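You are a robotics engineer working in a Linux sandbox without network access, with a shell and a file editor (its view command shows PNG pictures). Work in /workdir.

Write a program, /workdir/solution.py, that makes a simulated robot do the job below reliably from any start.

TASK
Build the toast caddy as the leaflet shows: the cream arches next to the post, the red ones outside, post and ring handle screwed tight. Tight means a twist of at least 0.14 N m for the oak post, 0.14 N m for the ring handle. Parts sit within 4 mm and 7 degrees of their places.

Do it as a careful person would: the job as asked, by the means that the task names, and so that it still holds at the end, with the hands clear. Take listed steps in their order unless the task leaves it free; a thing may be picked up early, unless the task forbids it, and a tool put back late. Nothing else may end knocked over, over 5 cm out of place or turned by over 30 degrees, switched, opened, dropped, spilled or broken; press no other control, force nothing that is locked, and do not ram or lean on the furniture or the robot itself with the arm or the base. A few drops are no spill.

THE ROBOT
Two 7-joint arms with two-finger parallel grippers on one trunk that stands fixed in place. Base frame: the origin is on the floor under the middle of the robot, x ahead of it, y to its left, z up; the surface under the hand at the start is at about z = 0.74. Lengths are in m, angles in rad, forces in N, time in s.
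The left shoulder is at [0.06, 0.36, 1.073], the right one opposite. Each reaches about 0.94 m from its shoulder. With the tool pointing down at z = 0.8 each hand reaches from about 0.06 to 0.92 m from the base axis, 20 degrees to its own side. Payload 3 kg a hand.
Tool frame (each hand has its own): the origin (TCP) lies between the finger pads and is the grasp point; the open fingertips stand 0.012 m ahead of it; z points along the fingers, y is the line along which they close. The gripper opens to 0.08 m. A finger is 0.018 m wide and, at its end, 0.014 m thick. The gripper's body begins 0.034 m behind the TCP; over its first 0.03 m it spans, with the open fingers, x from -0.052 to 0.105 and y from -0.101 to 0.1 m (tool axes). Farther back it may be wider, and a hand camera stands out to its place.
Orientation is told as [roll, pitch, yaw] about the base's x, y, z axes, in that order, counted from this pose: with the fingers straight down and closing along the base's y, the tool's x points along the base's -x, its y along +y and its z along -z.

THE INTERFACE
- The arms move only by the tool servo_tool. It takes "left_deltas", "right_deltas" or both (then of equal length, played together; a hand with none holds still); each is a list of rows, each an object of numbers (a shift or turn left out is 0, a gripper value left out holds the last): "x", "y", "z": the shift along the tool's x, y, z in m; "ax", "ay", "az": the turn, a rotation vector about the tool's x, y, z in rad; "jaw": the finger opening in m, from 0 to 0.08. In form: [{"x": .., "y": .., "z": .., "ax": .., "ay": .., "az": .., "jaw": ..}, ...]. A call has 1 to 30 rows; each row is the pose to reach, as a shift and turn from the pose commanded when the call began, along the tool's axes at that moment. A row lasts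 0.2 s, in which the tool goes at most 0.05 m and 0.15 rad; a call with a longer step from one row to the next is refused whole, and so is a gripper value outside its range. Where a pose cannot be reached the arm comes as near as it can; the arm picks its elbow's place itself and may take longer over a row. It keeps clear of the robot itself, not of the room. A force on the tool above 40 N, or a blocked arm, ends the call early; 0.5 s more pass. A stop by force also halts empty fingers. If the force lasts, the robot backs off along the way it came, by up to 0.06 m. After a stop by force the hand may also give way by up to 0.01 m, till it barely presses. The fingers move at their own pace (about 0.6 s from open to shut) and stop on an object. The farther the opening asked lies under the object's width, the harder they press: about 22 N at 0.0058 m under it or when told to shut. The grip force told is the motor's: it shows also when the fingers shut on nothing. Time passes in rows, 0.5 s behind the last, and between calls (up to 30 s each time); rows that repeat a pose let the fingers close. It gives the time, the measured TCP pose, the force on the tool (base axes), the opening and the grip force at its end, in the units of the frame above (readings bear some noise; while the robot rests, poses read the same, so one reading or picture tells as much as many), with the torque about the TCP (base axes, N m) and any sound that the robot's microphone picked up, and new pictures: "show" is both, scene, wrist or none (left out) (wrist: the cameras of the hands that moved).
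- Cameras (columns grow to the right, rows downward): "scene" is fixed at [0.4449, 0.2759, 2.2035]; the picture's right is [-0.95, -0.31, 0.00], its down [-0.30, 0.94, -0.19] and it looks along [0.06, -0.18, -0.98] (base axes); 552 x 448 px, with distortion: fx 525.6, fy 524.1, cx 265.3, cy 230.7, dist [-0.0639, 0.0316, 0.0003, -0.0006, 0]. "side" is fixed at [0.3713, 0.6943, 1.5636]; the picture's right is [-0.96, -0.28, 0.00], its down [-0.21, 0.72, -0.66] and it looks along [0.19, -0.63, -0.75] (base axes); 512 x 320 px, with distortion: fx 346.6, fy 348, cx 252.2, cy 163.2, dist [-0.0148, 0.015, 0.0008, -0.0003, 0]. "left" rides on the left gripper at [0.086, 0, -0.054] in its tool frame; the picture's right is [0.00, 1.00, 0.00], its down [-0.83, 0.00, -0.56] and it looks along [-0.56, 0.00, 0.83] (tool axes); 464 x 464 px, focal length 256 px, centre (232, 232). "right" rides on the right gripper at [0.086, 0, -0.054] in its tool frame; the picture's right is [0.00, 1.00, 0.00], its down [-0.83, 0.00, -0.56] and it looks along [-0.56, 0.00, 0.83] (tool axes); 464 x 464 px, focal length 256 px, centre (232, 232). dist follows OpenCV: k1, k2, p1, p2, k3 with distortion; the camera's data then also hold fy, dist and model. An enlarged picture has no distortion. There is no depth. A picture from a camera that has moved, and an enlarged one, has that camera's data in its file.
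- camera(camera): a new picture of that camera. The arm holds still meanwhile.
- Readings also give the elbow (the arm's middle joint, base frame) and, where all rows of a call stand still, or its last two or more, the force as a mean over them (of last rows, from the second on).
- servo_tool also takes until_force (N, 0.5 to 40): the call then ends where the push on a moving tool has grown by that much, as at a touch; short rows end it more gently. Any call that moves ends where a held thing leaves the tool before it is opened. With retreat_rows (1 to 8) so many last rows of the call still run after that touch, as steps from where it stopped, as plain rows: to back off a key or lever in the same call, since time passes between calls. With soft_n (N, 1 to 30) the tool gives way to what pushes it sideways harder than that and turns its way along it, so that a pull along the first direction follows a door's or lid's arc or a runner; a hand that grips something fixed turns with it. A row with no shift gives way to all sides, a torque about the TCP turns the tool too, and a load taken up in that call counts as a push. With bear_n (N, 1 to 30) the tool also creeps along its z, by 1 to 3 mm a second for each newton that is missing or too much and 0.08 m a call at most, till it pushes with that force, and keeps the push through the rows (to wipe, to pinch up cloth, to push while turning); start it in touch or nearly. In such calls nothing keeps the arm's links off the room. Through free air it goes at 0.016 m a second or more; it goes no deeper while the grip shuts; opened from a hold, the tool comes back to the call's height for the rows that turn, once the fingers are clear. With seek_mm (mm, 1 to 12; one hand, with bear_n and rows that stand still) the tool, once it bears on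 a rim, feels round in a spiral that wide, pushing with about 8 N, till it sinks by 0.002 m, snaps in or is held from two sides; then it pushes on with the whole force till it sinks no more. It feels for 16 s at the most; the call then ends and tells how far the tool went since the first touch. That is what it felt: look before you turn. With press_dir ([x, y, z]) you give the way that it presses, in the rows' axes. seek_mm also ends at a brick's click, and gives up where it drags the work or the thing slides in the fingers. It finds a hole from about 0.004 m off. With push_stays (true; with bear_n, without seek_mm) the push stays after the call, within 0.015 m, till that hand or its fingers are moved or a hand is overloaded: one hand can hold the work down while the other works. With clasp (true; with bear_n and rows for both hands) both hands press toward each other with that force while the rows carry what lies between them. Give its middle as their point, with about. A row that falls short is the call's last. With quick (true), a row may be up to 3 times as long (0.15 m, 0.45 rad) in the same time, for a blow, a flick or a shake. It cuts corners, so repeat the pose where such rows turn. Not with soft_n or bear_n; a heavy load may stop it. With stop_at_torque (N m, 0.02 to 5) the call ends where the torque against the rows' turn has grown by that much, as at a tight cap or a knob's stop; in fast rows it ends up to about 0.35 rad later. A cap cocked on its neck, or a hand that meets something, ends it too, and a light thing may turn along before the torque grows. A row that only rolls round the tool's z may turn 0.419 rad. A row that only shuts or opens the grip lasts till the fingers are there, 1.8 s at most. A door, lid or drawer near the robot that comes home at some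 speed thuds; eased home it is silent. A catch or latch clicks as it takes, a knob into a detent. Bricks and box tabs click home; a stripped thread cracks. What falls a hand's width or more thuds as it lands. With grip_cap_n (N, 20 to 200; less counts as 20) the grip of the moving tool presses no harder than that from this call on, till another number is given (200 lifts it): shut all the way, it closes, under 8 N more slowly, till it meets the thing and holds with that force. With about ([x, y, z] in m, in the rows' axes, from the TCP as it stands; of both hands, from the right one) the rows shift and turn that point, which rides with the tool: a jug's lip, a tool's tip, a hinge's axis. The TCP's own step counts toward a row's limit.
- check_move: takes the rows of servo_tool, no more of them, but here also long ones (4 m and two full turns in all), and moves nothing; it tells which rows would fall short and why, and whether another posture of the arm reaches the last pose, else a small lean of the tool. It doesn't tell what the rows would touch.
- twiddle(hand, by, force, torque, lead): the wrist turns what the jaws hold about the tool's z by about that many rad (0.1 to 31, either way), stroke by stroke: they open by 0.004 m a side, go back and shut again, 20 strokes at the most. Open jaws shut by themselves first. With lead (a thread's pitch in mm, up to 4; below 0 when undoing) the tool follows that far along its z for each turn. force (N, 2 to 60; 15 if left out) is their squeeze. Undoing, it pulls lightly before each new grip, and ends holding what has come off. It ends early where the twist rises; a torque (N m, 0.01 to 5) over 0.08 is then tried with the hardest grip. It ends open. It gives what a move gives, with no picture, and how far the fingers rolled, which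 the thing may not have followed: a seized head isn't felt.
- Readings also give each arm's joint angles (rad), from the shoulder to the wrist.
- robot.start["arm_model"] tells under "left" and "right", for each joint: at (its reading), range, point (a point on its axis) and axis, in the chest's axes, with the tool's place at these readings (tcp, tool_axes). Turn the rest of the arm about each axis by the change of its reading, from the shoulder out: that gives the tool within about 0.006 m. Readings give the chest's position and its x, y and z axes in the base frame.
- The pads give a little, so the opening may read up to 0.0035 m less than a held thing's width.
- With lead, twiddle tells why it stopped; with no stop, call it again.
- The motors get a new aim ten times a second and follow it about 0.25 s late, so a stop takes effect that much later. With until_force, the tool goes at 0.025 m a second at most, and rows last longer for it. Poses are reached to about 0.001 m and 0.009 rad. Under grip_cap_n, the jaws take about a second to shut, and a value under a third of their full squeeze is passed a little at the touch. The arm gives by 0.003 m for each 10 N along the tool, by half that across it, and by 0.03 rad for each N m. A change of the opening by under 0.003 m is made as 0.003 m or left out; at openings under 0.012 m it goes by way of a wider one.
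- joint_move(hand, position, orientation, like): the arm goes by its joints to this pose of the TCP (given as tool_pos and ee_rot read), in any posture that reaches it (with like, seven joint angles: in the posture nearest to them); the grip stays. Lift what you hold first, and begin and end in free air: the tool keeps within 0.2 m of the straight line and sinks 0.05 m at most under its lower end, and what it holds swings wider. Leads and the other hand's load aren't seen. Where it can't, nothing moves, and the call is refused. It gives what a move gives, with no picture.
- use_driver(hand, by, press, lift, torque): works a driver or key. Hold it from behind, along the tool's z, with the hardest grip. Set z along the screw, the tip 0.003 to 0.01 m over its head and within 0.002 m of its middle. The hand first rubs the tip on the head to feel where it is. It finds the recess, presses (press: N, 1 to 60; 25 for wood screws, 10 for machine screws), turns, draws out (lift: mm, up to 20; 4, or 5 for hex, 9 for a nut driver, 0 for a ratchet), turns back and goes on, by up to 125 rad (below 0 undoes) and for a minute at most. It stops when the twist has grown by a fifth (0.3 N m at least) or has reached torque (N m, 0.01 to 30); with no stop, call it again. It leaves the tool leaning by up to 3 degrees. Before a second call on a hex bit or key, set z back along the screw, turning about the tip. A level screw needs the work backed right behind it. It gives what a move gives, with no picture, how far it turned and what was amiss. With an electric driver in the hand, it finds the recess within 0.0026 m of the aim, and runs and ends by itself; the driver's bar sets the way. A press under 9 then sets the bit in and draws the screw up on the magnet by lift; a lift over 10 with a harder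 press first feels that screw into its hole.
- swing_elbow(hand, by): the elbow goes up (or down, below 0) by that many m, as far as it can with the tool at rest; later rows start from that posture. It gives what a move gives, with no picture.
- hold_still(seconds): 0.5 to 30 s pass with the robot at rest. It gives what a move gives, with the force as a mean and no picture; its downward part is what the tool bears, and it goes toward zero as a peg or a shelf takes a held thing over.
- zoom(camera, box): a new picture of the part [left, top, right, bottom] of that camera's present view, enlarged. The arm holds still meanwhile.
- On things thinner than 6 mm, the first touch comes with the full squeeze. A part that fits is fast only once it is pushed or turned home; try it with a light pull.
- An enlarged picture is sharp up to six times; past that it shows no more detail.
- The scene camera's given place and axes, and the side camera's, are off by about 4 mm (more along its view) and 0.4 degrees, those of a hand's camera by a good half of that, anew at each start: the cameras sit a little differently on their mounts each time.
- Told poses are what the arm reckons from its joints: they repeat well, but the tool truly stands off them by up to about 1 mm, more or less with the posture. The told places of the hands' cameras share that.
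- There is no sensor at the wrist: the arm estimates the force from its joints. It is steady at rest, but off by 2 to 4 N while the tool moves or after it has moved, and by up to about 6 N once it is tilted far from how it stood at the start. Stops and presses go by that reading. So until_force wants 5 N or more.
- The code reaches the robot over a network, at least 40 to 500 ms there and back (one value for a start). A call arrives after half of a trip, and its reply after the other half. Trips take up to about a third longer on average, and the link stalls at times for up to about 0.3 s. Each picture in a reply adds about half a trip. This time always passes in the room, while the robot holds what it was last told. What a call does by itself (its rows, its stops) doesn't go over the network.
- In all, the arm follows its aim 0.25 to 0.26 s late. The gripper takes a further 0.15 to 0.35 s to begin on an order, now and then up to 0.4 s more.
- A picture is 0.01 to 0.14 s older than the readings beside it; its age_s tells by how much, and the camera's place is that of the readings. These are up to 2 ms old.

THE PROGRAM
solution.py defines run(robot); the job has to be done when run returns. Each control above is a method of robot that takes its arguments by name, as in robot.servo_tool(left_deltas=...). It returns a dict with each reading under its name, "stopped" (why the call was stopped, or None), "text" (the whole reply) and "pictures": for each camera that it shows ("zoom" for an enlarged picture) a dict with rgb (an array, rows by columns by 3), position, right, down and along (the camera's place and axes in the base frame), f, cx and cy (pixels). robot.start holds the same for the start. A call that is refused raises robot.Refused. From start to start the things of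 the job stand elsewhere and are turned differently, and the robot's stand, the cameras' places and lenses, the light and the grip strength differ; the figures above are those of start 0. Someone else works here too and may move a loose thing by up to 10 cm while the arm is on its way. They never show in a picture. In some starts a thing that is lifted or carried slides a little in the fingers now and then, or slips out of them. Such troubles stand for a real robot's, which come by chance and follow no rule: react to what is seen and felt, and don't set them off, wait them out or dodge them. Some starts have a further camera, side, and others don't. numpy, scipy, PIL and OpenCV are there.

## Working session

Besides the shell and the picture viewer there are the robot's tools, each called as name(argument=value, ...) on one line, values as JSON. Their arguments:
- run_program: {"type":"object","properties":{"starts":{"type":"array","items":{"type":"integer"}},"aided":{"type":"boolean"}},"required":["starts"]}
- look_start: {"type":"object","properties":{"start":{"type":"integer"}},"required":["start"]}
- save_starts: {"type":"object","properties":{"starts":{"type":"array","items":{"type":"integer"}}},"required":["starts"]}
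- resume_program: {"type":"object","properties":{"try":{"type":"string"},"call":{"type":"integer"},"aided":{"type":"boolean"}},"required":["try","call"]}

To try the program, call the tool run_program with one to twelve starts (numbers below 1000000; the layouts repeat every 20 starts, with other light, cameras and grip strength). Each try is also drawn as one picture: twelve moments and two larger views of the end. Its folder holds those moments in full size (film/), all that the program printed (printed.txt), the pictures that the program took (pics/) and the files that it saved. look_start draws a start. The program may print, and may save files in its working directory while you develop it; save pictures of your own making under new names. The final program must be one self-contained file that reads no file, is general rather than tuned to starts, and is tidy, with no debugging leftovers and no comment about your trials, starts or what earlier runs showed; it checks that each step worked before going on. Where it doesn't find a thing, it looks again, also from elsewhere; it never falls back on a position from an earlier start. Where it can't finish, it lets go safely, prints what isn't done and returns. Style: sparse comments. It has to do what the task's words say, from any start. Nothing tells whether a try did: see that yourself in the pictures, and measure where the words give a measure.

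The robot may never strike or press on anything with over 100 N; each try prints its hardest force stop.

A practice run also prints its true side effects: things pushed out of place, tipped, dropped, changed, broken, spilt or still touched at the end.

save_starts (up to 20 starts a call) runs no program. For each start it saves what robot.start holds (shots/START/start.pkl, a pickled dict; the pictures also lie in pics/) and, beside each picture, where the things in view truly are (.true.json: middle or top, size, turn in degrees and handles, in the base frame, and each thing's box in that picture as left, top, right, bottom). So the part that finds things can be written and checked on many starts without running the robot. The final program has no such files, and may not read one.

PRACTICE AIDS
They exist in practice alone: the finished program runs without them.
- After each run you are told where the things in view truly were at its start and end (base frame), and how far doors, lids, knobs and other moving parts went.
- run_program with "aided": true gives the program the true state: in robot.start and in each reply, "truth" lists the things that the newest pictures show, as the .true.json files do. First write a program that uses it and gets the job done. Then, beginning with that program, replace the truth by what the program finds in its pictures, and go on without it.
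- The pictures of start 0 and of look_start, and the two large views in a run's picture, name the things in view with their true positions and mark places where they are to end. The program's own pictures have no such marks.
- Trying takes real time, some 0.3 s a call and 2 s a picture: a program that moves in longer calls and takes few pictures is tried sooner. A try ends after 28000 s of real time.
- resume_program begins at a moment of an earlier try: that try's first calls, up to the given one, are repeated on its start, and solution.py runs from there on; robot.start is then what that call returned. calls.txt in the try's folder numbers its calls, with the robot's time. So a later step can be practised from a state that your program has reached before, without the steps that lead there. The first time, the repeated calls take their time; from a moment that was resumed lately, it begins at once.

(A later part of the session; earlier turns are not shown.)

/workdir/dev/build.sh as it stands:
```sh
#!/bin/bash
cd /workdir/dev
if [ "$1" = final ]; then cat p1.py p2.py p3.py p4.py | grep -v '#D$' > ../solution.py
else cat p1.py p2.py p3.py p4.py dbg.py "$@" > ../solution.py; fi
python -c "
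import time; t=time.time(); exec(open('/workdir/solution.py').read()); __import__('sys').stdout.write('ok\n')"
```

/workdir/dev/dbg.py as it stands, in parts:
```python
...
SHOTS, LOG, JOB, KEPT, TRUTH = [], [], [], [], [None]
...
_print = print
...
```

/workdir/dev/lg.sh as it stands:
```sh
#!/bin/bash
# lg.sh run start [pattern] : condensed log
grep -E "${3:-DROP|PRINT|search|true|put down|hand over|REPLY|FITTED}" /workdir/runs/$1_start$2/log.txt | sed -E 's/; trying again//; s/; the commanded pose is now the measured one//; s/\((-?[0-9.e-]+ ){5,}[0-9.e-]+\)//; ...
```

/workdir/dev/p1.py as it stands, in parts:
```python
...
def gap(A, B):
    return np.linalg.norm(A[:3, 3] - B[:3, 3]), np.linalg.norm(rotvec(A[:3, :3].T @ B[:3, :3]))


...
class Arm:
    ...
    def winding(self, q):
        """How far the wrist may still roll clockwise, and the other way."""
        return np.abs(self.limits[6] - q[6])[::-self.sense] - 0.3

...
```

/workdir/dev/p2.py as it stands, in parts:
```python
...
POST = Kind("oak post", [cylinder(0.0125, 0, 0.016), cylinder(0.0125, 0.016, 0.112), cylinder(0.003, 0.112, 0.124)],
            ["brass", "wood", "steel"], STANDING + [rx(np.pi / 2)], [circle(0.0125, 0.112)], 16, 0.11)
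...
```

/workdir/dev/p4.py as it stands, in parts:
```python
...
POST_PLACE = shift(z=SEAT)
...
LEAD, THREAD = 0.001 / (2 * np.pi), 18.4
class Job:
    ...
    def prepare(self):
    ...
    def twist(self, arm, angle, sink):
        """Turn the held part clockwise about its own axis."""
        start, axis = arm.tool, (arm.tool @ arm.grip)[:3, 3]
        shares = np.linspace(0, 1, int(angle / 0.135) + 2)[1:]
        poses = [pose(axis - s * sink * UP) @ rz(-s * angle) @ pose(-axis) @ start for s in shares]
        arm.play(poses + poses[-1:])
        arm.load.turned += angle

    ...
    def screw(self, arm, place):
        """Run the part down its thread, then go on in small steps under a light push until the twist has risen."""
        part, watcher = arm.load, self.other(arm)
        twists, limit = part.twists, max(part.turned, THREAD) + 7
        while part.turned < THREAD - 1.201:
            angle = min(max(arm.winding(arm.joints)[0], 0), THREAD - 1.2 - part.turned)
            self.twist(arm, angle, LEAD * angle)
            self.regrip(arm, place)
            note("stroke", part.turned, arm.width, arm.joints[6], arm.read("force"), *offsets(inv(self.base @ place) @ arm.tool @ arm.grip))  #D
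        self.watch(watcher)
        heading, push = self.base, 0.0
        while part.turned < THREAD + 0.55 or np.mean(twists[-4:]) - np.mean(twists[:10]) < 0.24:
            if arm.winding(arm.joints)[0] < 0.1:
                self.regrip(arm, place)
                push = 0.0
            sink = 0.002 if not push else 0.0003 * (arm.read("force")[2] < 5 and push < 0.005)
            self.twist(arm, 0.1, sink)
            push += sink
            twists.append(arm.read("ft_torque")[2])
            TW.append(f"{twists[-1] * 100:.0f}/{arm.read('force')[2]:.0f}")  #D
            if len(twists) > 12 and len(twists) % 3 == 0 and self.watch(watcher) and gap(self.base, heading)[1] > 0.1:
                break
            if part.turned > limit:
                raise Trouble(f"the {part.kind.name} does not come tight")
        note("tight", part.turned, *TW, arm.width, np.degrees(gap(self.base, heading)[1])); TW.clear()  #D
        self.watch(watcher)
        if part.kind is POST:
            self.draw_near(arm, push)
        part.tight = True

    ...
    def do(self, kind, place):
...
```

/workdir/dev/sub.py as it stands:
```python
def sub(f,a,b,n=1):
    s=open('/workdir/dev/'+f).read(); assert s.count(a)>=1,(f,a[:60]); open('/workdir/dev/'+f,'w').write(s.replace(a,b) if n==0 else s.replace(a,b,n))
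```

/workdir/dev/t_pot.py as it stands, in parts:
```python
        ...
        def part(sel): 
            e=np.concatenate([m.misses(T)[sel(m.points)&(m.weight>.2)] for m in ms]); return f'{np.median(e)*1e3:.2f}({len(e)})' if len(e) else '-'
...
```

```bash
cd /workdir/dev; sed -n 752,900p p4.py; ./lg.sh 025 71 'stroke|tight'; ./lg.sh 025 66 'stroke|tight'
```

```text
        steps += [(BUTTER, shift(left * POT_X, 0, DECK)), (JAM, shift(-left * POT_X, 0, DECK))]
        return steps + [(RING, shift(z=SEAT + 0.112))]

    def back_off(self):
        """Draw empty hands back from whatever they are at."""
        for arm in self.arms:
            if not arm.load and arm.read("grasp_force") > 5:
                arm.jaw(arm.width + 0.012)
                arm.go(arm.tool @ shift(z=-0.04), speed=0.4)
            elif not arm.load and self.other(arm).load and gap(arm.tool, self.other(arm).tool)[0] < 0.2:
                arm.go(arm.tool @ shift(z=-0.06), speed=0.5)

    def empty_hands(self):
        self.back_off()
        for arm in self.arms:
            if arm.load:
                self.put_down(arm)

    def recover(self, kind):
        """See again where the base and the parts in doubt are."""
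        arm = self.arms[int(self.base[1, 3] < 0)]
        self.park(self.other(arm))
        arm.go(*self.route(arm, looking_at(self.base[:3, 3], 0.37, self.rng.uniform(-0.8, 0.8), 0.25)), jaw=0.08)
        if not self.follow_base([self.look(arm, self.base[:3, 3], 0.25)]):
            self.follow_base(self.overview(True)[2::3])
        for part in [p for p in self.loose if not p.known]:
            self.locate(part)
        if self.missing(kind):
            self.survey(kind)

    def do(self, kind, place):
        held = 0
        for attempt in range(20):
            try:
                self.back_off()
                self.unwind()
                held = held + 1 if any(arm.load for arm in self.arms) else 0
                if held > 2:
                    self.empty_hands()
                if not any(arm.load for arm in self.arms) and (attempt or not all(p.known for p in self.loose)):
                    self.recover(kind)
                return self.fit(kind, place)
            except (Trouble, self.robot.Refused) as trouble:
                print(f"{trouble}; trying again")
        raise Trouble(f"the {kind.name} could not be fitted")

    def review(self):
        """Look at the caddy from all sides; a part that is clearly not in its place counts as loose again."""
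        views = self.look_round(Part(POST, self.base @ POST_PLACE), 0.2)
        if not self.follow_base(views):
            return False
        for _ in range(len(self.fitted) - 1):
            kind, place = self.fitted.pop(1)
            part = Part(kind, self.base @ place)
            mark, part.T = track([view.behind(self.pieces(part.centre)) for view in views], kind, part.T, 0.4 * FALLEN)
            note("review", kind.name, mark, *offsets(inv(self.base @ place) @ part.T))  #D
            if mark > 0.5 * kind.sure and self.sits(part, place, 1.8):
                self.fitted.append((kind, place))
            else:
                part.T, part.known, part.tight = self.base @ place, False, True
                self.loose.append(part)
        return not self.loose

    def fill(self, steps):
        for kind, place in steps:
            if skip(self, kind):  #D
                continue  #D
            if not any(k is kind and gap(T, place)[0] < 0.001 for k, T in self.fitted):
                self.do(kind, place)

    def build(self):
        self.prepare()
        steps = self.steps()
        self.fill(steps)
        for _ in range(4):
            if self.review():
                return
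            self.fill(steps)
        raise Trouble("not every part shows in its place")


def run(robot):
    job = Job(robot)
    try:
        job.build()
        print("The toast caddy is built.")
    except (Trouble, robot.Refused) as trouble:
        missing = {kind.name: count - sum(k is kind for k, _ in job.fitted) for kind, count in NEEDED.items()}
        print(f"Not done: {trouble}. Not fitted:", ", ".join(f"{n} {name}" for name, n in missing.items() if n))
    finally:  #D
        dump()  #D
    try:
        job.empty_hands()
        for arm in job.arms:
            job.park(arm)
    except (Trouble, robot.Refused) as trouble:
        print(f"The hands are not clear: {trouble}")
54 t281 stroke 4.2 0.025 1.3 [-0.9 -3.4 0.7] [-0.4 -0.1 2.1] [-0 2 549]
55 t301 stroke 8.8 0.025 1.4 [0.80 -0.20 -0.60] [-0.4 -0.3 1.4] [1 -2 580]
56 t322 stroke 13.6 0.025 1.4 [-0.70 0.30 -0.20] [-0.22 -0.39 0.48] [5 3 577]
57 t338 stroke 17.2 0.024 1.3 [-0.20 -1.00 1.00] [-0.17 -0.10 0.78] [-2 -3 474]
65 t376 tight 20.1 5/4 0/3 -4/7 3/6 4/6 7/6 5/6 1/4 9/4 5/7 10/6 5/5 4/5 11/3 10/6 7/7 10/6 6/6 0/6 5/5 0/5 15/6 16/4 13/10 13/9 25/8 30/8 42/9 52/7 0.024 0.025
339 t1284 stroke 3.3 0.0078 -0.21 [0.90 0.90 0.30] [0.5 0.8 1.9] [3 1 -109]
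340 t1299 stroke 6.4 0.0075 -0.22 [-0.5 -1.1 0.3] [-0.3 0.7 2.2] [-0 -8 -112]
341 t1314 stroke 9.5 0.0078 -0.21 [-0.6 -0.6 1.5] [-0.50 0.38 0.87] [-5 -1 -98]
342 t1329 stroke 12.7 0.0078 -0.2 [-0.9 -1.6 1.1] [-0.43 0.65 0.37] [-4 -1 -95]
343 t1344 stroke 15.8 0.0075 -0.21 [-0.10 -0.50 0.20] [-0.77 0.83 0.47] [1 3 -91]
344 t1357 stroke 17.2 0.0075 1.4 [-2.0 1.2 0.6] [-0.3 1.3 0.2] [-2 1 1655]
348 t1378 tight 19.0 10/4 15/4 12/4 6/4 6/6 13/6 15/6 8/6 10/6 1/6 3/6 4/6 22/6 30/4 27/6 28/5 51/4 68/5 0.0093 0.084
20 t107 stroke 4.2 0.025 1.3 [0.70 0.80 -0.50] [0.3 -0.5 2.0] [1 -3 495]
21 t128 stroke 8.9 0.024 0.98 [0.7 1.0 1.8] [-0.1 -0.7 2.0] [-5 1 136]
22 t148 stroke 13.2 0.024 1.4 [1.4 -0.2 0.5] [0.1 0.2 1.2] [4 -7 524]
23 t165 stroke 17.2 0.025 1.3 [1.4 -0.1 0.2] [-0.17 0.09 0.73] [-2 1 463]
30 t192 tight 19.6 3/5 4/7 -1/7 -4/8 6/7 -2/8 -9/8 0/4 -4/7 3/8 5/7 -9/7 2/7 4/8 -1/8 8/8 -1/7 20/7 21/5 8/6 30/6 26/7 26/7 21/6 0.024 0.16
243 t923 stroke 4.9 0.0078 1.4 [-0.3 2.1 1.0] [-0.2 -0.6 2.1] [-0 -6 1342]
244 t940 stroke 9.7 0.0078 -0.13 [0.60 0.80 -0.10] [-0.2 -0.6 1.7] [6 -2 -279]
245 t955 stroke 12.9 0.0078 -0.21 [3.1 2.2 1.2] [-1.1 -0.5 1.0] [5 -5 -351]
246 t969 stroke 16.1 0.0078 -0.21 [1.0 0.4 2.3] [-0.74 -0.67 0.42] [2 1 -353]
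247 t976 stroke 17.2 0.0078 -1.3 [0.1 0.1 2.5] [-0.7 -1.3 0.1] [2 4 -1485]
251 t994 tight 19.0 11/4 13/4 12/6 12/5 9/5 8/7 -1/8 7/6 9/6 -7/6 10/7 13/5 13/6 22/6 15/5 35/7 38/8 56/8 0.0097 0.055
```

```bash
cd /workdir/dev; sed -n 40,70p ../runs/025_start71/log.txt | cut -c1-170; echo; sed -n 12,34p ../runs/025_start66/log.txt | cut -c1-170; for s in 60 61 62 63 64 65 67 68 69 70; do grep -A1 -m1 "stroke 17.2" ../runs/025_start$s/log.txt | tail -1 | cut -c1-100; done
```

```text
39 t215   vantage 194 1.0 1.0
40 t219   vantage 193 1 1
41 t223   base [0.00 0.00 0.00] -8.3e-17 0
42 t223 search oak post 0.3 [690 367 808] [-0.02 -0.01 1.00] (0.3 0.04 0.03 0.04 0.02 0.05 0.01 0.02 0.01 0.01 0.03 0.01 0.01) #34 #35 #36 #37
43 t223 chose left oak post [690 367 808] 4.0 16 0.025 [0 0 102] [0.02 0.01 -1.00]
44 t223   vantage 194 0.87 0.87
45 t234 see 0.47 [4.7 -0.8 -4.9] 3.0 #38
46 t237 see 0.32 [-4.5 0.1 4.8] 3.7 #38 #39
47 t242 grip 0.025 0.75 None
48 t248   base [1.1 -0.1 0.3] 0.2 0.98
49 t250   vantage 65 0.65 0.65
50 t254    anchor [-0.15 0.16 -0.14] 0.95 #41
51 t254    anchor [-0.26 0.77 -0.35] 0.89 #42
52 t254 held 0.7 slid [0.3 0.6 -6.9] [6.9 4.8 0.1] at [-0 2 31] [14.4 8.6 -4.2] #41 #42
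53 t261 lowered -2.0 [-0.2 -0.3 -1.9] [-2.6 1.6 0.8] False
54 t281 stroke 4.2 0.025 1.3 [-0.9 -3.4 0.7] [-0.4 -0.1 2.1] [-0 2 549]
55 t301 stroke 8.8 0.025 1.4 [0.80 -0.20 -0.60] [-0.4 -0.3 1.4] [1 -2 580]
56 t322 stroke 13.6 0.025 1.4 [-0.70 0.30 -0.20] [-0.22 -0.39 0.48] [5 3 577]
57 t338 stroke 17.2 0.024 1.3 [-0.20 -1.00 1.00] [-0.17 -0.10 0.78] [-2 -3 474]
58 t338   base [0.71 0.52 0.22] -0.6 0.069
59 t338 find base 0.85
60 t358   base [0.19 0.22 -0.08] -0.0058 0.86
61 t362   base [-0.04 -0.04 -0.14] -0.019 0.86
62 t365   base [0.01 0.07 -0.14] 0.0065 0.88
63 t369   base [0.06 -0.02 -0.14] 0.00078 0.88
64 t373   base [0.10 -0.10 -0.15] -0.0071 0.88
65 t376 tight 20.1 5/4 0/3 -4/7 3/6 4/6 7/6 5/6 1/4 9/4 5/7 10/6 5/5 4/5 11/3 10/6 7/7 10/6 6/6 0/6 5/5 0/5 15/6 16/4 13/10 13/9 25/8 30/8 42/9 52/7 0.024 0.025
66 t376   base [0.85 0.24 -0.16] -0.37 0.89
67 t380    anchor [0.26 -0.52 -0.27] 0.85 #50
68 t380    anchor [-0.12 0.63 -0.27] 0.93 #51
69 t380 check 0.57 [0.2 -1.5 0.4] [-12 -17 -1619]

11 t61 see 0.61 [-4.3 -2.3 -1.3] 1.6 #14
12 t64 see 0.42 [3.4 0.4 2.6] 1.1 #14 #15
13 t70 grip 0.025 0.43 None
14 t76   base [-0.19 -0.14 -0.36] -0.021 0.96
15 t77   vantage 72 0.67 0.67
16 t82    anchor [0.41 -0.20 -0.46] 0.97 #17
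17 t82    anchor [0.3 -1.1 -0.0] 0.85 #18
18 t82 held 0.84 slid [-2.4 -0.9 1.3] [3.4 7.8 -0.2] at [-2 -0 39] [2.6 9.1 3.2] #17 #18
19 t88 lowered -2.0 [-0.6 0.4 4.2] [1.6 0.1 -4.8] True
20 t107 stroke 4.2 0.025 1.3 [0.70 0.80 -0.50] [0.3 -0.5 2.0] [1 -3 495]
21 t128 stroke 8.9 0.024 0.98 [0.7 1.0 1.8] [-0.1 -0.7 2.0] [-5 1 136]
22 t148 stroke 13.2 0.024 1.4 [1.4 -0.2 0.5] [0.1 0.2 1.2] [4 -7 524]
23 t165 stroke 17.2 0.025 1.3 [1.4 -0.1 0.2] [-0.17 0.09 0.73] [-2 1 463]
24 t165   base [0.3 1.5 0.0] -0.93 0.036
25 t165 find base 0.94
26 t183   base [0.07 -0.16 0.08] 0.0074 0.91
27 t186   base [-0.01 0.02 0.10] -0.0022 0.89
28 t189   base [0.01 0.03 0.08] -0.017 0.9
29 t192   base [0.09 -0.12 0.20] -0.14 0.88
30 t192 tight 19.6 3/5 4/7 -1/7 -4/8 6/7 -2/8 -9/8 0/4 -4/7 3/8 5/7 -9/7 2/7 4/8 -1/8 8/8 -1/7 20/7 21/5 8/6 30/6 26/7 26/7 21/6 0.024 0.16
31 t192   base [-0.01 -0.01 0.19] 0.0029 0.88
32 t196    anchor [-1.2 1.9 -0.2] 0.89 #25
33 t196    anchor [1.2 -1.9 0.0] 0.86 #26
24 t176   base [-0.68 0.52 -0.04] -0.5 0.86
24 t167   base [1.6 0.8 -0.2] -0.6 0.72
24 t159   base [1.4 0.0 0.2] -0.65 0.97
24 t191   base [-3.3 1.1 0.4] -0.56 0.86
24 t194   base [-3.7 0.9 0.5] -1.2 0.82
24 t183   base [0.3 -3.7 0.2] -0.94 0.98
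24 t165   base [1.6 4.5 0.7] -1.4 0.81
24 t165   base [2.6 0.4 -0.5] -1.1 0.85
24 t197   base [2.0 1.9 -0.0] -0.74 0.95
25 t178   base [0.47 -0.45 -0.27] -1.3 0.88
```

```bash
cd /workdir/dev; cat p1.py
```

```text
"""Builds the toast caddy: post, crumb trays, cream arches, red arches, pots, ring handle."""
from collections import namedtuple
from contextlib import suppress
from copy import copy
from functools import partial
from itertools import islice, product, takewhile

import cv2
import numpy as np
from scipy.ndimage import binary_closing, binary_dilation, binary_opening, distance_transform_edt
from scipy.optimize import least_squares
from scipy.spatial import cKDTree
from scipy.spatial.transform import Rotation

TABLE, BOARD = 0.740, 0.748
UP = np.array([0.0, 0.0, 1.0])


class Trouble(Exception):
    """A step did not work."""


def best_first(items):
    return sorted(items, key=lambda item: -item[0])


# ---------------------------------------------------------------- geometry

def turn(vector):
    return Rotation.from_rotvec(vector).as_matrix()


def rotvec(R):
    return Rotation.from_matrix(R).as_rotvec()


def pose(p=(0, 0, 0), R=None):
    T = np.eye(4)
    T[:3, 3] = p
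    if R is not None:
        T[:3, :3] = R
    return T


def shift(x=0.0, y=0.0, z=0.0):
    return pose((x, y, z))


def rx(a):
    return pose(R=turn([a, 0, 0]))


def ry(a):
    return pose(R=turn([0, a, 0]))


def rz(a):
    return pose(R=turn([0, 0, a]))


def inv(T):
    return pose(-T[:3, :3].T @ T[:3, 3], T[:3, :3].T)


def apply(T, points):
    return np.asarray(points) @ T[:3, :3].T + T[:3, 3]


def unit(v):
    return v / np.maximum(np.linalg.norm(v, axis=-1, keepdims=True), 1e-12)


def yaw_of(T):
    return np.arctan2(T[1, 0], T[0, 0])


def gap(A, B):
    return np.linalg.norm(A[:3, 3] - B[:3, 3]), np.linalg.norm(rotvec(A[:3, :3].T @ B[:3, :3]))


def swing(a, b):
    """Rotation vector of the shortest turn from direction a to direction b."""
    axis = np.cross(a, b)
    return unit(axis) * np.arctan2(np.linalg.norm(axis), a @ b)


DOWN = ry(np.pi)
LENS = pose((0.0856, 0, -0.0547), np.array([[0, -0.827, -0.562], [1, 0, 0], [0, -0.562, 0.827]]))


def tool_down(p, yaw=0.0, pitch=0.0):
    return pose(p) @ rz(yaw) @ ry(pitch) @ DOWN


def looking_at(point, distance, yaw=0.0, pitch=0.0):
    """Tool pose that has the point in the middle of the hand's picture."""
    T = tool_down((0, 0, 0), yaw, pitch)
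    return pose(point - apply(T @ LENS, [0, 0, distance])) @ T


# ---------------------------------------------------------------- arms

class Arm:
    def __init__(self, job, name):
        self.job, self.robot, self.name = job, job.robot, name
        self.side = 1 if name == "left" else -1
        start = self.robot.start
        model = start["arm_model"][name]
        chest = pose(start["chest position"], np.array(start["chest axes"]).T)
        self.q0 = np.array(model["at"])
        self.limits = np.array(model["range"])
        self.points = apply(chest, model["point"])
        self.axes = np.array(model["axis"]) @ chest[:3, :3].T
        self.tcp0 = chest @ pose(model["tcp"], np.array(model["tool_axes"]).T)
        self.sense = int(np.sign(self.axes[6] @ self.tcp0[:3, 2]))
        self.mount, self.cast = np.zeros(6), np.zeros(2)
        self.home = tool_down((0.42, 0.42 * self.side, 1.08))
        self.load = self.grip = self.grasp = None

    def read(self, what):
        return np.array(self.job.state[f"{self.name}_{what}"])

    @property
    def tool(self):
        R = Rotation.from_euler("xyz", self.read("ee_rot")).as_matrix()
        return pose(self.read("tool_pos"), R) @ DOWN

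    @property
    def width(self):
        return float(self.read("gripper_width"))

    @property
    def joints(self):
        return self.read("joint angles")

    @property
    def wound(self):
        """The shoulder or the wrist has turned itself round, which costs reach."""
        return np.abs(self.joints - self.solve(self.tool)[0])[[2, 4]].max() > 1.3

    def forward(self, q):
        T, points, axes = np.eye(4), [], []
        turns = turn(self.axes * (q - self.q0)[:, None])
        for point, axis, R in zip(self.points, self.axes, turns):
            points.append(apply(T, point))
            axes.append(T[:3, :3] @ axis)
            T = T @ pose(point - R @ point, R)
        return T @ self.tcp0, np.array(points), np.array(axes)

    def solve(self, goal):
        """Joint angles with the elbow up, and how far they are from the arm's limits."""
        q = self.q0.copy()
        q[[2, 4]] = 0
        reach = goal[:2, 3] - self.points[0, :2]
        q[0] = np.arctan2(reach[1], reach[0]) * self.axes[0, 2]
        T = self.forward(q)[0]
        upright = turn(swing(T[:3, 2], goal[:3, 2])) @ T[:3, :3]
        q[6] += rotvec(goal[:3, :3] @ upright.T) @ goal[:3, 2] * self.sense
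        for _ in range(25):
            T, points, axes = self.forward(q)
            error = np.r_[goal[:3, 3] - T[:3, 3], 0.3 * rotvec(goal[:3, :3] @ T[:3, :3].T)]
            if np.linalg.norm(error) < 5e-4:
                break
            J = np.r_[np.cross(axes, T[:3, 3] - points).T, 0.3 * axes.T] * [1, 1, 0.4, 1, 1, 1, 1]
            step = J.T @ np.linalg.solve(J @ J.T + 1e-4 * np.eye(6), error) * [1, 1, 0.4, 1, 1, 1, 1]
            q += step * min(1, 0.5 / np.abs(step).max())
        else:
            return q, -1.0
        middle = self.limits[6].mean()
        q[6] = middle + (q[6] - middle + np.pi) % (2 * np.pi) - np.pi
        margin = np.minimum(q - self.limits[:, 0], self.limits[:, 1] - q)
        margin[3] -= 0.35
        return q, margin.min()

    def winding(self, q):
        """How far the wrist may still roll clockwise, and the other way."""
        return np.abs(self.limits[6] - q[6])[::-self.sense] - 0.3

    def path(self, goals, speed=1.0):
        """Poses of single rows through the goals; the wrist rolls the way its joint allows."""
        T, wrist, poses = self.tool, self.joints[6], []
        for goal in goals:
            lean = swing(T[:3, 2], goal[:3, 2])
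            roll = rotvec((turn(lean) @ T[:3, :3]).T @ goal[:3, :3])[2]
            move = goal[:3, 3] - T[:3, 3]
            if abs(roll) > 0.3 or np.linalg.norm(move[:2]) > 0.1:
                end = self.solve(goal)[0][6]
                roll += 2 * np.pi * np.round((self.sense * (end - wrist) - roll) / (2 * np.pi))
                wrist = end
            angle = np.hypot(np.linalg.norm(lean), roll)
            count = int(np.ceil(max(np.linalg.norm(move) / 0.048, angle / 0.14, 1e-3) / speed))
            for s in np.arange(1, count + 1) / count:
                poses.append(pose(T[:3, 3] + s * move, turn(s * lean) @ T[:3, :3]) @ rz(s * roll))
            T = goal
        return poses

    def spheres(self, T, q, rolling=False):
        """Centres and radii of spheres that enclose the hand and the arm."""
        links = self.forward(q)[1]
        hand = [(0, y, -0.07) for y in (-0.07, 0, 0.07)]
        hand += [(0, -0.03, -0.01), (0, 0.03, -0.01), (0.08, 0, -0.06), (0, 0, -0.07)]
        centres = np.r_[np.linspace(links[1], links[3], 4), np.linspace(links[3], links[5], 7),
                        np.linspace(links[5], apply(T, [0, 0, -0.14]), 3), apply(T, hand)]
        return centres, np.r_[[0.07] * 14, [0.045] * 3, [0.03] * 3, 0.115 * rolling]

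    def rows(self, origin, poses, jaw=None):
        rows, last = [], np.zeros(3)
        for T in poses:
            D = inv(origin) @ T
            r = rotvec(D[:3, :3])
            last = min(r, r - 2 * np.pi * unit(r), key=lambda v: np.linalg.norm(v - last))
            rows.append(dict(zip(("x", "y", "z", "ax", "ay", "az"), map(float, np.r_[D[:3, 3], last]))))
            if jaw is not None:
                rows[-1]["jaw"] = float(np.clip(jaw, 0, 0.08))
        return rows

    def reaches(self, *goals):
        poses = self.path(goals)
        rows = self.rows(self.tool, poses[::-(len(poses) // 12 + 1)][::-1])
        try:
            text = self.robot.check_move(**{self.name + "_deltas": rows})["text"]  #D
            if "short" in text: note("    no reach", self.name, goals[-1][:3, 3] * 1e3, goals[-1][:3, 2], self.solve(goals[-1])[1], text[:140], text[140:280])  #D
            return "short" not in text  #D
            return "short" not in self.robot.check_move(**{self.name + "_deltas": rows})["text"]
        except self.robot.Refused:
            return False

    def play(self, poses, jaw=None, **options):
        """Runs the rows; false if they ended at a touch that was felt for."""
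        origin, stopped = self.tool, None
        for k in range(0, len(poses), 30):
            rows = self.rows(origin, poses[k:k + 30], jaw)
            stopped = self.job.call("servo_tool", **{self.name + "_deltas": rows}, **options)["stopped"]
            origin = poses[k:k + 30][-1]
            if stopped:
                break
        if stopped and "until_force" not in options:
            raise Trouble(f"the {self.name} hand was stopped")
        return not stopped

    def feel(self):
        if self.load and self.width < 0.45 * self.grasp.width:
            part, self.load = self.load, None
            part.T = self.tool @ self.grip
            part.T[2, 3] -= part.floor - TABLE - 0.01
            raise Trouble(f"the {part.kind.name} slipped out of the fingers")

    def go(self, *goals, jaw=None, speed=1.0, **options):
        return self.play(self.path(goals, speed), jaw, **options)

    def jaw(self, width):
        self.play([self.tool], width)
        return self.width
```

```bash
cd /workdir/dev; cat sk.py; cat dbg.py; cat dr.py
```

```text
SKIP=("crumb tray","cream arch","red arch","butter pot","jam pot")

import pickle, time
np.set_printoptions(suppress=True, linewidth=200, precision=1)
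SHOTS, LOG, JOB, KEPT, TRUTH = [], [], [], [], [None]
SKIP = (); TW = []; DROP = {}; MOST = 99
_init = Job.__init__
def _new(self, robot):
    _init(self, robot); JOB.append(self); self.drng = np.random.default_rng(int(abs(robot.start["pictures"]["scene"]["position"][0]) * 1e7) + int(robot.start["pictures"]["scene"]["rgb"].sum())); self.due = None; self.drops = 0; self.dropped = {}
Job.__init__ = _new
_vinit = View.__init__
def _vnew(self, picture, arm): _vinit(self, picture, arm); self.raw = picture["rgb"]; self.n = len(SHOTS); SHOTS.append(dict({k: v for k, v in picture.items() if k != "rgb"}, png=cv2.imencode(".png", picture["rgb"])[1], hand=arm.name, tool=arm.tool, width=arm.width, mount=arm.mount, cast=arm.cast, tag="", truth=TRUTH[0]))
View.__init__ = _vnew
def fmt(x):
    if isinstance(x, (float, np.floating)): return f"{x:.2g}" if abs(x) < 1 else f"{x:.1f}"
    if isinstance(x, np.ndarray): return "[" + " ".join(f"{v:.2f}" if np.abs(x).max() <= 1 else f"{v:.1f}" if np.abs(x).max() < 20 else f"{v:.0f}" for v in x.ravel()) + "]"
    if isinstance(x, (tuple, list)): return "(" + " ".join(map(fmt, x)) + ")"
    return str(x)[:140]
def offsets(D): return D[:3, 3] * 1e3, rotvec(D[:3, :3]) * 1e3
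def note(*a, shot=None):
    tag = ""
    if shot:
        for v in shot[0]:
            im = v.raw.copy(); kind, T = shot[1:]
            P = BASE_POINTS[v.shows(apply(T, BASE_POINTS))] if kind is None else outline(v, kind, T)[0]
            for q in v.project(apply(T, P)) if len(P) else (): cv2.circle(im, tuple(int(c) for c in np.clip((q - .5) * 16, -1e5, 1e5)), 14, (255, 0, 255), -1, cv2.LINE_AA, 4)
            cv2.imwrite(f"o{len(LOG):03d}_{v.n}.jpg", im[..., ::-1]); tag += f" #{v.n}"
    LOG.append(f"{len(LOG)} t{JOB[0].state['clock']:.0f} " + " ".join(map(fmt, a)) + tag)
    open("log.txt", "w").write("\n".join(LOG) + "\n")
NAMES = {"cream arch": "tall arch", "red arch": "low arch"}
def keep(job, views, part, near, T):
    true = [t for v in views for t in (SHOTS[v.n]["truth"] or []) if t["name"] == NAMES.get(part.kind.name, part.kind.name)]
    others = [(p.kind.name, p.T) for p in job.parts(part)]
    true = [t for t in true if all(np.linalg.norm(np.array(t["centre"]) - p.centre) > 0.009 for p in job.parts(part) if p.kind is part.kind)]
    KEPT.append(dict(views=[v.n for v in views], kind=part.kind.name, guess=part.T, near=near, T=T, base=job.base, leaflet=job.leaflet, others=others, racks=job.racks, true=true[:1], line=len(LOG) - 1))
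    if true: note("  true", np.array(true[0]["centre"]) * 1e3, "err", round(np.linalg.norm(np.array(true[0]["centre"]) - apply(T, part.kind.centre)) * 1e3), "tilt", true[0]["tilt"], round(np.degrees(np.arccos(np.clip(T[2, 2], -1, 1)))))
    pickle.dump(KEPT, open("kept.pkl", "wb"))
_print = print
def print(*a):
    note("PRINT", *a)
    if "trying again" not in a[0]: _print(*a)
def dump(): pickle.dump(SHOTS, open("data.pkl", "wb"))
def skip(job, kind): return kind.name in SKIP
_call = Job.call
def _c(self, name, **k):
    held = [a for a in self.arms if a.load and a.name + "_deltas" in k]
    if name == "servo_tool" and held and self.due is not None and "until_force" not in k:
        key = held[0].name + "_deltas"; rows = k[key]
        if self.due < len(rows):
            rows = [dict(r) for r in (rows + rows[-1:] * 3)[:min(self.due + 3, 30)]]
            for r in rows[min(self.due, 27):]: r["jaw"] = min(held[0].width + 0.014, 0.08)
            self.state = self.robot.servo_tool(**{key: rows}); self.due = None; self.drops += 1
            note("DROP", held[0].load.kind.name, held[0].tool[:3, 3] * 1e3)
            self.robot.servo_tool(**{key: [dict(z=0)] * 3})
            k = {key: [dict(jaw=0.0)]}
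        else: self.due -= len(rows)
    robot = self.robot
    class Spy:
        def __getattr__(_, n):
            def f(**kk):
                r = getattr(robot, n)(**kk); TRUTH[0] = r.get("truth")
                odd = [l for l in r["text"].split("\n") if not l.startswith(("left_", "right_", "chest", "clock", "truth", "left joints", "right joints")) and "as much as was asked" not in l and not l.startswith("stops so far")]
                if odd and n not in ("zoom", "camera", "check_move"): note("REPLY", n, *odd)
                return r
            return f
    self.robot = Spy()
    try: return _call(self, name, **k)
    finally: self.robot = robot
Job.call = _c
_pick = Job.pick
def _p(self, kind, place):
    self.due = None
    arm = _pick(self, kind, place)
    if self.drops < MOST and not arm.load.upset and self.drng.random() < DROP.get(kind.name, 0):
        goal = raised(self.base @ place @ inv(arm.grip), 0.9)
        self.due = int(self.drng.integers(0, 0.85 * len(arm.path(self.route(arm, goal))) + 1))
    return arm
Job.pick = _p
_insert = Job.measure
def _i(self, *a): self.due = None; return _insert(self, *a)
Job.measure = _i
DROP = {"oak post": 0.5, "crumb tray": 0.4, "cream arch": 0.3, "red arch": 0.3, "butter pot": 0.5, "jam pot": 0.5, "ring handle": 0.5}
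MOST = 6
```

```bash
cd /workdir/dev; cat p2.py | sed -n 1,330p
```

```text
# ---------------------------------------------------------------- shapes, as lists of convex pieces

def box(x, y, z):
    return np.array([[a, b, c] for a in x for b in y for c in z], float)


def circle(r, z, n=32):
    a = np.arange(n) * 2 * np.pi / n
    return np.c_[r * np.cos(a), r * np.sin(a), np.full(n, z)]


def cylinder(r, z0, z1):
    return np.r_[circle(r, z0), circle(r, z1)]


def rounded(x, y, r, z):
    corner = circle(r, z, 16)
    return np.concatenate([corner[(4 * k + np.arange(5)) % 16] + [sx * (x - r), sy * (y - r), 0]
                           for k, (sx, sy) in enumerate(((1, 1), (-1, 1), (-1, -1), (1, -1)))])


def chain(sections):
    return [np.r_[a, b] for a, b in zip(sections, sections[1:])]


def arch_pieces(height):
    def section(c, s, z):
        return np.array([[a * c, y, z + b * s] for a, b in ((0.059, 0.047), (0.045, 0.033)) for y in (-0.0025, 0.0025)])
    bow = [section(np.cos(a), np.sin(a), height - 0.047) for a in np.linspace(0, np.pi, 15)]
    return chain([section(1, 0, 0), *bow, section(-1, 0, 0)])


def ring_pieces():
    tube = circle(0.0037, 0, 10) + [0.022, 0, 0]
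    return chain([apply(shift(z=0.040) @ ry(a), tube) for a in np.linspace(0, 2 * np.pi, 21)])


def finger_pieces(width):
    pieces = []
    for s in (1, -1):
        def section(half, inner, outer, z):
            return box((-half, half), (s * (width / 2 + inner), s * (width / 2 + outer)), (z,))
        pieces += chain([section(0.009, 0, 0.014, 0.012), section(0.009, 0, 0.014, -0.007)])
        pieces += chain([section(0.0105, 0.008, 0.0145, -0.007), section(0.0105, 0.012, 0.025, -0.025),
                         section(0.0105, 0.006, 0.025, -0.036)])
    return pieces


PALM = [box((-0.021, 0.021), (-0.101, 0.101), (-0.034, -0.11)), box((-0.052, -0.02), (-0.015, 0.015), (-0.04, -0.078)),
        box((0.068, 0.106), (-0.014, 0.014), (-0.034, -0.075)), box((0.03, 0.08), (-0.006, 0.006), (-0.06, -0.1)),
        cylinder(0.046, -0.1, -0.25), box((-0.06, 0.06), (-0.09, 0.09), (-0.11, -0.16))]


def moved(pieces, T):
    return [apply(T, piece) for piece in pieces]


def cloud(pieces, spacing, count=4000):
    """Points spread through convex pieces, about so far apart."""
    rng, points = np.random.default_rng(0), []
    for piece in pieces:
        corners = piece[rng.integers(len(piece), size=(count, 3))]
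        inner = np.einsum("nk,nkd->nd", rng.dirichlet([0.6] * 3, count), corners)
        points.append(np.r_[piece, inner])
    points = np.concatenate(points)
    return points[np.unique(np.round(points / spacing), axis=0, return_index=True)[1]]


class Kind:
    """A sort of thing: pieces with their materials (None: a mirror), sharp rims, and the ways in which it can lie."""

    def __init__(self, name, pieces, materials, rests, rims=(), spins=2, sure=0.3):
        self.name, self.pieces, self.rests, self.rims, self.sure = name, pieces, rests, rims, sure
        self.spins, self.round = [rz(2 * np.pi * k / spins) for k in range(spins)], spins > 2
        self.materials = [materials] * len(pieces) if isinstance(materials, str) else materials
        corners = np.concatenate(pieces)
        self.centre = (corners.min(0) + corners.max(0)) / 2
        self.radius = np.linalg.norm(corners - self.centre, axis=1).max()
        self.cloud = cloud(pieces, max(0.003, self.radius / 30))
        self.shown = [(piece, material) for piece, material in zip(pieces, self.materials) if material]
        self.samples = {}
        for material in dict.fromkeys(m for _, m in self.shown):
            points = cloud([0.75 * p + 0.25 * p.mean(0) for p, m in self.shown if m == material], 0.002, 300)
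            self.samples[material] = np.random.default_rng(0).permutation(points)[:40]


STANDING = [np.eye(4)]
TALL = Kind("cream arch", arch_pieces(0.095), "cream", STANDING + [rx(np.pi / 2)])
LOW = Kind("red arch", arch_pieces(0.074), "red", STANDING + [rx(np.pi / 2)])
POST = Kind("oak post", [cylinder(0.0125, 0, 0.016), cylinder(0.0125, 0.016, 0.112), cylinder(0.003, 0.112, 0.124)],
            ["brass", "wood", "steel"], STANDING + [rx(np.pi / 2)], [circle(0.0125, 0.112)], 16, 0.11)
TRAY_RIM = rounded(0.037, 0.023, 0.005, 0.015)
TRAY = Kind("crumb tray", [TRAY_RIM, np.r_[TRAY_RIM, TRAY_RIM * [1, 1, 0]]], ["steel", None], STANDING, sure=0.45)
POT = [np.r_[circle(0.023, 0), circle(0.0251, 0.0009), cylinder(0.026, 0.003, 0.04)]]
BUTTER, JAM = (Kind(name, POT, material, STANDING + [rx(np.pi / 2), rx(np.pi)], [circle(0.0225, 0.04)], 16)
               for name, material in (("butter pot", "brass"), ("jam pot", "blue")))
BUTTER.samples["brass"] = np.r_[circle(0.0235, 0.018, 20), circle(0.0235, 0.034, 20)]
RING = Kind("ring handle", [cylinder(0.0125, 0, 0.016)] + ring_pieces(), "brass", [rx(1.7)] + STANDING)
ARCHES, SCREWED, HOLLOW = (TALL, LOW), (POST, RING), (TRAY, BUTTER, JAM)
LEAFLET = [np.r_[box((-0.004, 0.19), (-0.21, 0.21), (0,)), box((0.13,), (-0.21, 0.21), (0.265,))]]

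# The base's frame lies on the table under the stud, x along the base.
DECK, RAIL, SEAT = 0.012, 0.030, 0.018
SLOTS, TRAY_X, POT_X = (0.040, 0.062, 0.084, 0.106), 0.073, 0.153
RAILS = [box((-0.12, 0.12), (s * 0.039, s * 0.0645), (DECK, RAIL)) for s in (1, -1)]
BASE_PIECES = [box((-0.188, 0.188), (-0.068, 0.068), (0, DECK))] + RAILS
POT_RINGS = [piece + [s * POT_X, 0, 0] for s in (1, -1) for piece in chain([
    apply(rz(a), box((0.0274, 0.031), (0,), (DECK, DECK + 0.008))) for a in np.linspace(0, 2 * np.pi, 17)])]
STUD = [cylinder(0.016, DECK, SEAT), cylinder(0.004, SEAT, RAIL)]


def base_edges():
    """Points on the base's upper edges, and the directions from them onto the bright top faces."""
    points, inward = [], []

    def line(a, b, z, n, toward):
        for p in np.linspace(a, b, n):
            points.append([*p, z])
            inward.append([*toward, 0])

    for sx in (1, -1):
        for sy in (1, -1):
            for x in SLOTS:
                for s in (1, -1):
                    side, end = sx * x + s * 0.003, sy * 0.052 + s * 0.0078
                    line((side, sy * 0.047), (side, sy * 0.057), RAIL, 3, (s, 0))
                    line((sx * x - 0.001, end), (sx * x + 0.001, end), RAIL, 2, (0, s))
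            line((sx * 0.008, sy * 0.039), (sx * 0.115, sy * 0.039), RAIL, 6, (0, sy))
            line((sx * 0.12, sy * 0.043), (sx * 0.12, sy * 0.061), RAIL, 3, (-sx, 0))
            line((sx * 0.042, sy * 0.0243), (sx * 0.104, sy * 0.0243), DECK + 0.003, 4, (0, sy))
            line((sx * TRAY_X + sy * 0.0384, -0.018), (sx * TRAY_X + sy * 0.0384, 0.018), DECK + 0.003, 4, (sy, 0))
        for r, s in ((0.0274, 1), (0.031, -1)):
            for p in circle(1, 0, 20):
                line(p[:2] * r + [sx * POT_X, 0], p[:2] * r + [sx * POT_X, 0], DECK + 0.008, 1, s * p[:2])
    return np.array(points), np.array(inward, float)


BASE_POINTS, BASE_INWARD = base_edges()


# ---------------------------------------------------------------- pictures

# Ranges of log(red / green) and log(green / blue), with the softness of their borders.
MATERIALS = {"wood": (0.13, 0.40, 0.22, 0.62, 0.03), "cream": (-0.07, 0.16, 0.045, 0.26, 0.04),
             "red": (0.36, 3, -0.15, 0.36, 0.04), "steel": (-0.13, 0.09, -0.12, 0.085, 0.02),
             "paper": (-0.06, 0.10, -0.05, 0.16, 0.02), "brass": (-0.3, 0.7, 0.56, 4, 0.04),
             "blue": (-1.5, 0.0, -2, -0.15, 0.03), "teal": (-1, -0.22, -0.14, 0.12, 0.03)}
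WOOD = np.array([0.225, 0.33])
FALLEN = np.r_[[0.005] * 3, [0.1] * 3]


def sample(image, uv):
    """Interpolated values at pixel positions; zero outside."""
    grid = (uv.reshape(-1, 2) - 0.5).astype(np.float32)
    count = len(grid)
    grid = np.r_[grid, np.zeros((-count % 1024, 2), np.float32)].reshape(-1, 1024, 2)
    values = cv2.remap(image, np.clip(grid, -9, 9999), None, cv2.INTER_LINEAR)
    return values.reshape(-1, *image.shape[2:])[:count].reshape(*uv.shape[:-1], *image.shape[2:])


class Sight:
    """What a camera at some pose can see."""

    def __init__(self, lens, f=256.0, middle=(232, 232), shape=(464, 464)):
        self.lens, self.f, self.middle = lens, f, np.array(middle)
        self.depth = np.full(shape, 9, np.float32)
        self.free = np.ones(shape, np.float32)
        self.free[[0, 1, -2, -1]] = self.free[:, [0, 1, -2, -1]] = 0

    def project(self, points, lens=None):
        lens = self.lens if lens is None else lens
        local = (points - lens[:3, 3]) @ lens[:3, :3]
        return local[..., :2] / np.maximum(local[..., 2:], 0.01) * self.f + self.middle

    def scale(self, points):
        """Metres a pixel."""
        return np.maximum((points - self.lens[:3, 3]) @ self.lens[:3, 2], 0.01) / self.f

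    def ground(self, uv, z):
        rays = np.c_[(uv - self.middle) / self.f, np.ones(len(uv))] @ self.lens[:3, :3].T
        return self.lens[:3, 3] + rays * ((z - self.lens[2, 3]) / np.minimum(rays[:, 2], -0.05))[:, None]

    def draw(self, pieces):
        """Depth picture of convex pieces, each at the depth of its middle."""
        image = np.full(self.free.shape, 9, np.float32)
        depths = [float((piece.mean(0) - self.lens[:3, 3]) @ self.lens[:3, 2]) for piece in pieces]
        for depth, piece in best_first(zip(depths, pieces)):
            if depth > 0.02:
                hull = cv2.convexHull(np.clip((self.project(piece) - 0.5) * 16, -1e5, 1e5).astype(np.int32))
                cv2.fillConvexPoly(image, hull, depth, shift=4)
        return image

    def grown(self, pieces, margin):
        size = 2 * int(margin * self.f) + 1
        return cv2.erode(self.draw(pieces), np.ones((size, size), np.uint8))

    def hide(self, pieces, margin=0.008):
        self.free = self.free * (self.grown(pieces, margin) > 8)

    def behind(self, pieces):
        """The same view, with these things known to stand in it."""
        other = copy(self)
        other.depth = np.minimum(self.depth, self.grown(pieces, 0.005))
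        return other

    def shows(self, points):
        uv = self.project(points)
        return (sample(self.free, uv) > 0.99) & (self.scale(points) * self.f < sample(self.depth, uv))


class View(Sight):
    def __init__(self, picture, arm):
        u, _, vt = np.linalg.svd(np.c_[picture["right"], picture["down"], picture["along"]])
        self.arm, self.told = arm, pose(picture["position"], u @ vt)
        super().__init__(nudged(self.told, np.zeros(3), arm.mount), picture["f"],
                         (picture["cx"], picture["cy"]), picture["rgb"].shape[:2])
        self.rgb = cv2.GaussianBlur(picture["rgb"].astype(np.float32), (0, 0), 0.7)
        log = np.log(self.rgb + 6)
        self.light = log.mean(2)
        self.tint = log[..., :2] - log[..., 1:]
        self.masks = {}
        palm = box((-0.021, 0.021), (-0.08, 0.08), (-0.033, -0.04))
        self.hide(moved(finger_pieces(arm.width) + [palm], self.told @ inv(LENS)), 0.025)

    def mask(self, material):
        if material == "table" and material not in self.masks:
            top = cv2.erode(np.uint8(self.mask("wood") + self.mask("teal") > 0.5), np.ones((9, 9), np.uint8))
            self.masks[material] = np.zeros_like(self.light)
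            if top.any():
                cv2.fillConvexPoly(self.masks[material], cv2.convexHull(cv2.findNonZero(top)), 1)
        if material not in self.masks:
            a0, a1, b0, b1, soft = MATERIALS[material]
            tint = self.tint - self.arm.cast
            inside = np.minimum(tint - [a0, b0], [a1, b1] - tint).min(2)
            self.masks[material] = np.clip(0.5 + inside / (2 * soft), 0, 1).astype(np.float32)
        return self.masks[material]


def outline(view, kind, T):
    """Points on a thing's outline (in its own frame), their outward normals in the picture, and their materials."""
    lens = inv(T) @ view.lens
    spacing = max(2.5, kind.radius / view.scale(apply(T, kind.centre)) / 14)
    points, normals, materials = [], [], []
    for piece, material in [*kind.shown, *((rim, "") for rim in kind.rims if lens[2, 3] > rim[0, 2] + 0.02)]:
        uv = view.project(piece, lens)
        order = cv2.convexHull(uv.astype(np.float32), returnPoints=False)[:, 0]
        order = np.r_[order, order[0]]
        steps = np.diff(uv[order], axis=0)
        arc = np.r_[0, np.cumsum(np.linalg.norm(steps, axis=1))]
        at = np.linspace(0, arc[-1], int(np.clip(arc[-1] / spacing, 4, 200)) + 1)[:-1] + 1e-6
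        k = np.clip(np.searchsorted(arc, at) - 1, 0, len(steps) - 1)
        s = ((at - arc[k]) / np.maximum(arc[k + 1] - arc[k], 1e-9))[:, None]
        points.append(piece[order[k]] * (1 - s) + piece[order[k + 1]] * s)
        normals.append(unit(steps[k] @ [[0, -1], [1, 0]]))
        materials += [material] * len(k)
    points, normals, materials = np.concatenate(points), np.concatenate(normals), np.array(materials)
    uv = view.project(points, lens)
    outer = sample(view.draw([apply(T, piece) for piece, _ in kind.shown]), uv + 2 * normals) > 6
    keep = (outer | (materials == "")) & view.shows(apply(T, points))
    return points[keep], normals[keep], materials[keep]


def strongest(response, offsets, reach):
    """Place and height of each row's best peak, near ones preferred."""
    peaks = (response[:, 1:-1] >= response[:, :-2]) & (response[:, 1:-1] >= response[:, 2:])
    k = np.argmax(response[:, 1:-1] * peaks * np.exp(-0.7 * (offsets[1:-1] / reach) ** 2), axis=1) + 1
    a, b, c = (response[np.arange(len(k)), k + d] for d in (-1, 0, 1))
    fine = np.clip(0.5 * (a - c) / np.minimum(a - 2 * b + c, -1e-9), -0.5, 0.5)
    return offsets[k] + fine * (offsets[1] - offsets[0]), b * peaks[np.arange(len(k)), k - 1]


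def probe(view, world, normals, reach):
    """Pixel positions across edges, their offsets, and the reach in pixels."""
    reach = max(2.0, reach / np.median(view.scale(world)))
    offsets = np.arange(-np.ceil(reach) - 1, np.ceil(reach) + 2)
    return view.project(world)[:, None] + offsets[:, None] * normals[:, None], offsets, reach


def slope(image, uv, normals):
    along = normals @ [[0, 1.5], [-1.5, 0]]
    return sum(sample(image, uv + (normals + k * along)[:, None]) - sample(image, uv - (normals - k * along)[:, None])
               for k in (-1, 0, 1)) / 3


class Match:
    """Model points with the edge places found for them in one view."""

    def __init__(self, view, points, normals, uv, found, weight):
        self.view, self.points, self.normals, self.weight = view, points, normals, weight
        self.target = uv + found[:, None] * normals

    def misses(self, T, lens=None):
        world = apply(T, self.points)
        return ((self.view.project(world, lens) - self.target) * self.normals).sum(1) * self.view.scale(world)


def match_thing(view, kind, T, reach):
    points, normals, materials = outline(view, kind, T)
    if len(points) < 6:
        return None
    uv, offsets, reach = probe(view, apply(T, points), normals, reach)
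    response = np.sqrt(np.linalg.norm(slope(view.rgb, uv, normals), axis=2) / 60)
    for material in set(materials) - {""}:
        own, mask = materials == material, view.mask(material)
        inner, outer = (sum(sample(mask, uv[own] + s * d * normals[own, None]) for d in (1.5, 3)) / 2 for s in (-1, 1))
        response[own] *= (0.1 + 0.9 * inner) * (1 - (0.4 if material in ("wood", "steel") else 0.85) * outer)
    found, strength = strongest(response * sample(view.free, uv), offsets, reach)
    return Match(view, points, normals, uv[:, len(offsets) // 2], found, np.clip(strength / 0.4, 0, 1) ** 2)


def match_base(view, T, reach):
    world = apply(T, BASE_POINTS)
    uv = view.project(world)
    keep = view.shows(world)
    if keep.sum() < 10:
        return None
    inward = BASE_INWARD[keep] @ T[:3, :3].T
    normals = unit(view.project(world[keep] + 1e-3 * np.cross(inward, UP)) - uv[keep]) @ [[0, -1], [1, 0]]
    normals *= np.sign((normals * (view.project(world[keep] + 1e-3 * inward) - uv[keep])).sum(1))[:, None]
    uv, offsets, reach = probe(view, world[keep], normals, reach)
    response = np.maximum(slope(view.rgb.mean(2), uv, normals), 0) * sample(view.free, uv)
    response *= sample(view.mask("wood"), uv + 2.5 * normals[:, None])
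    found, strength = strongest(response, offsets, reach)
    return Match(view, BASE_POINTS[keep], normals, uv[:, len(offsets) // 2], found, np.clip(strength / 25, 0, 1))


def nudged(T, centre, step):
    return T @ pose(centre + step[:3], turn(step[3:])) @ pose(-centre)
```

```bash
cd /workdir/dev; python - <<'E'
from sub import sub
sub('p4.py','''            angle = min(max(arm.winding(arm.joints)[0], 0), THREAD - 1.2 - part.turned)
''','''            angle = min(max(arm.winding(arm.joints)[0], 0), THREAD - 1.2 - part.turned)
            if part.kind is POST:
                # Unless it is pressed onto the table, the bare base turns along.
                self.twist(arm, 0, 0.002)
''')
E
cat > po.py <<'E'
def _b(self):
    self.prepare()
    b0 = self.base
    self.do(POST, POST_PLACE)
    _print("base turn", np.degrees(gap(self.base, b0)[1]), "shift", gap(self.base, b0)[0] * 1e3)
    for l in LOG:
        if "stroke" in l or "tight" in l or "PRINT" in l: _print(l[:200])
Job.build = _b
E
./build.sh po.py
```

```text
ok
```

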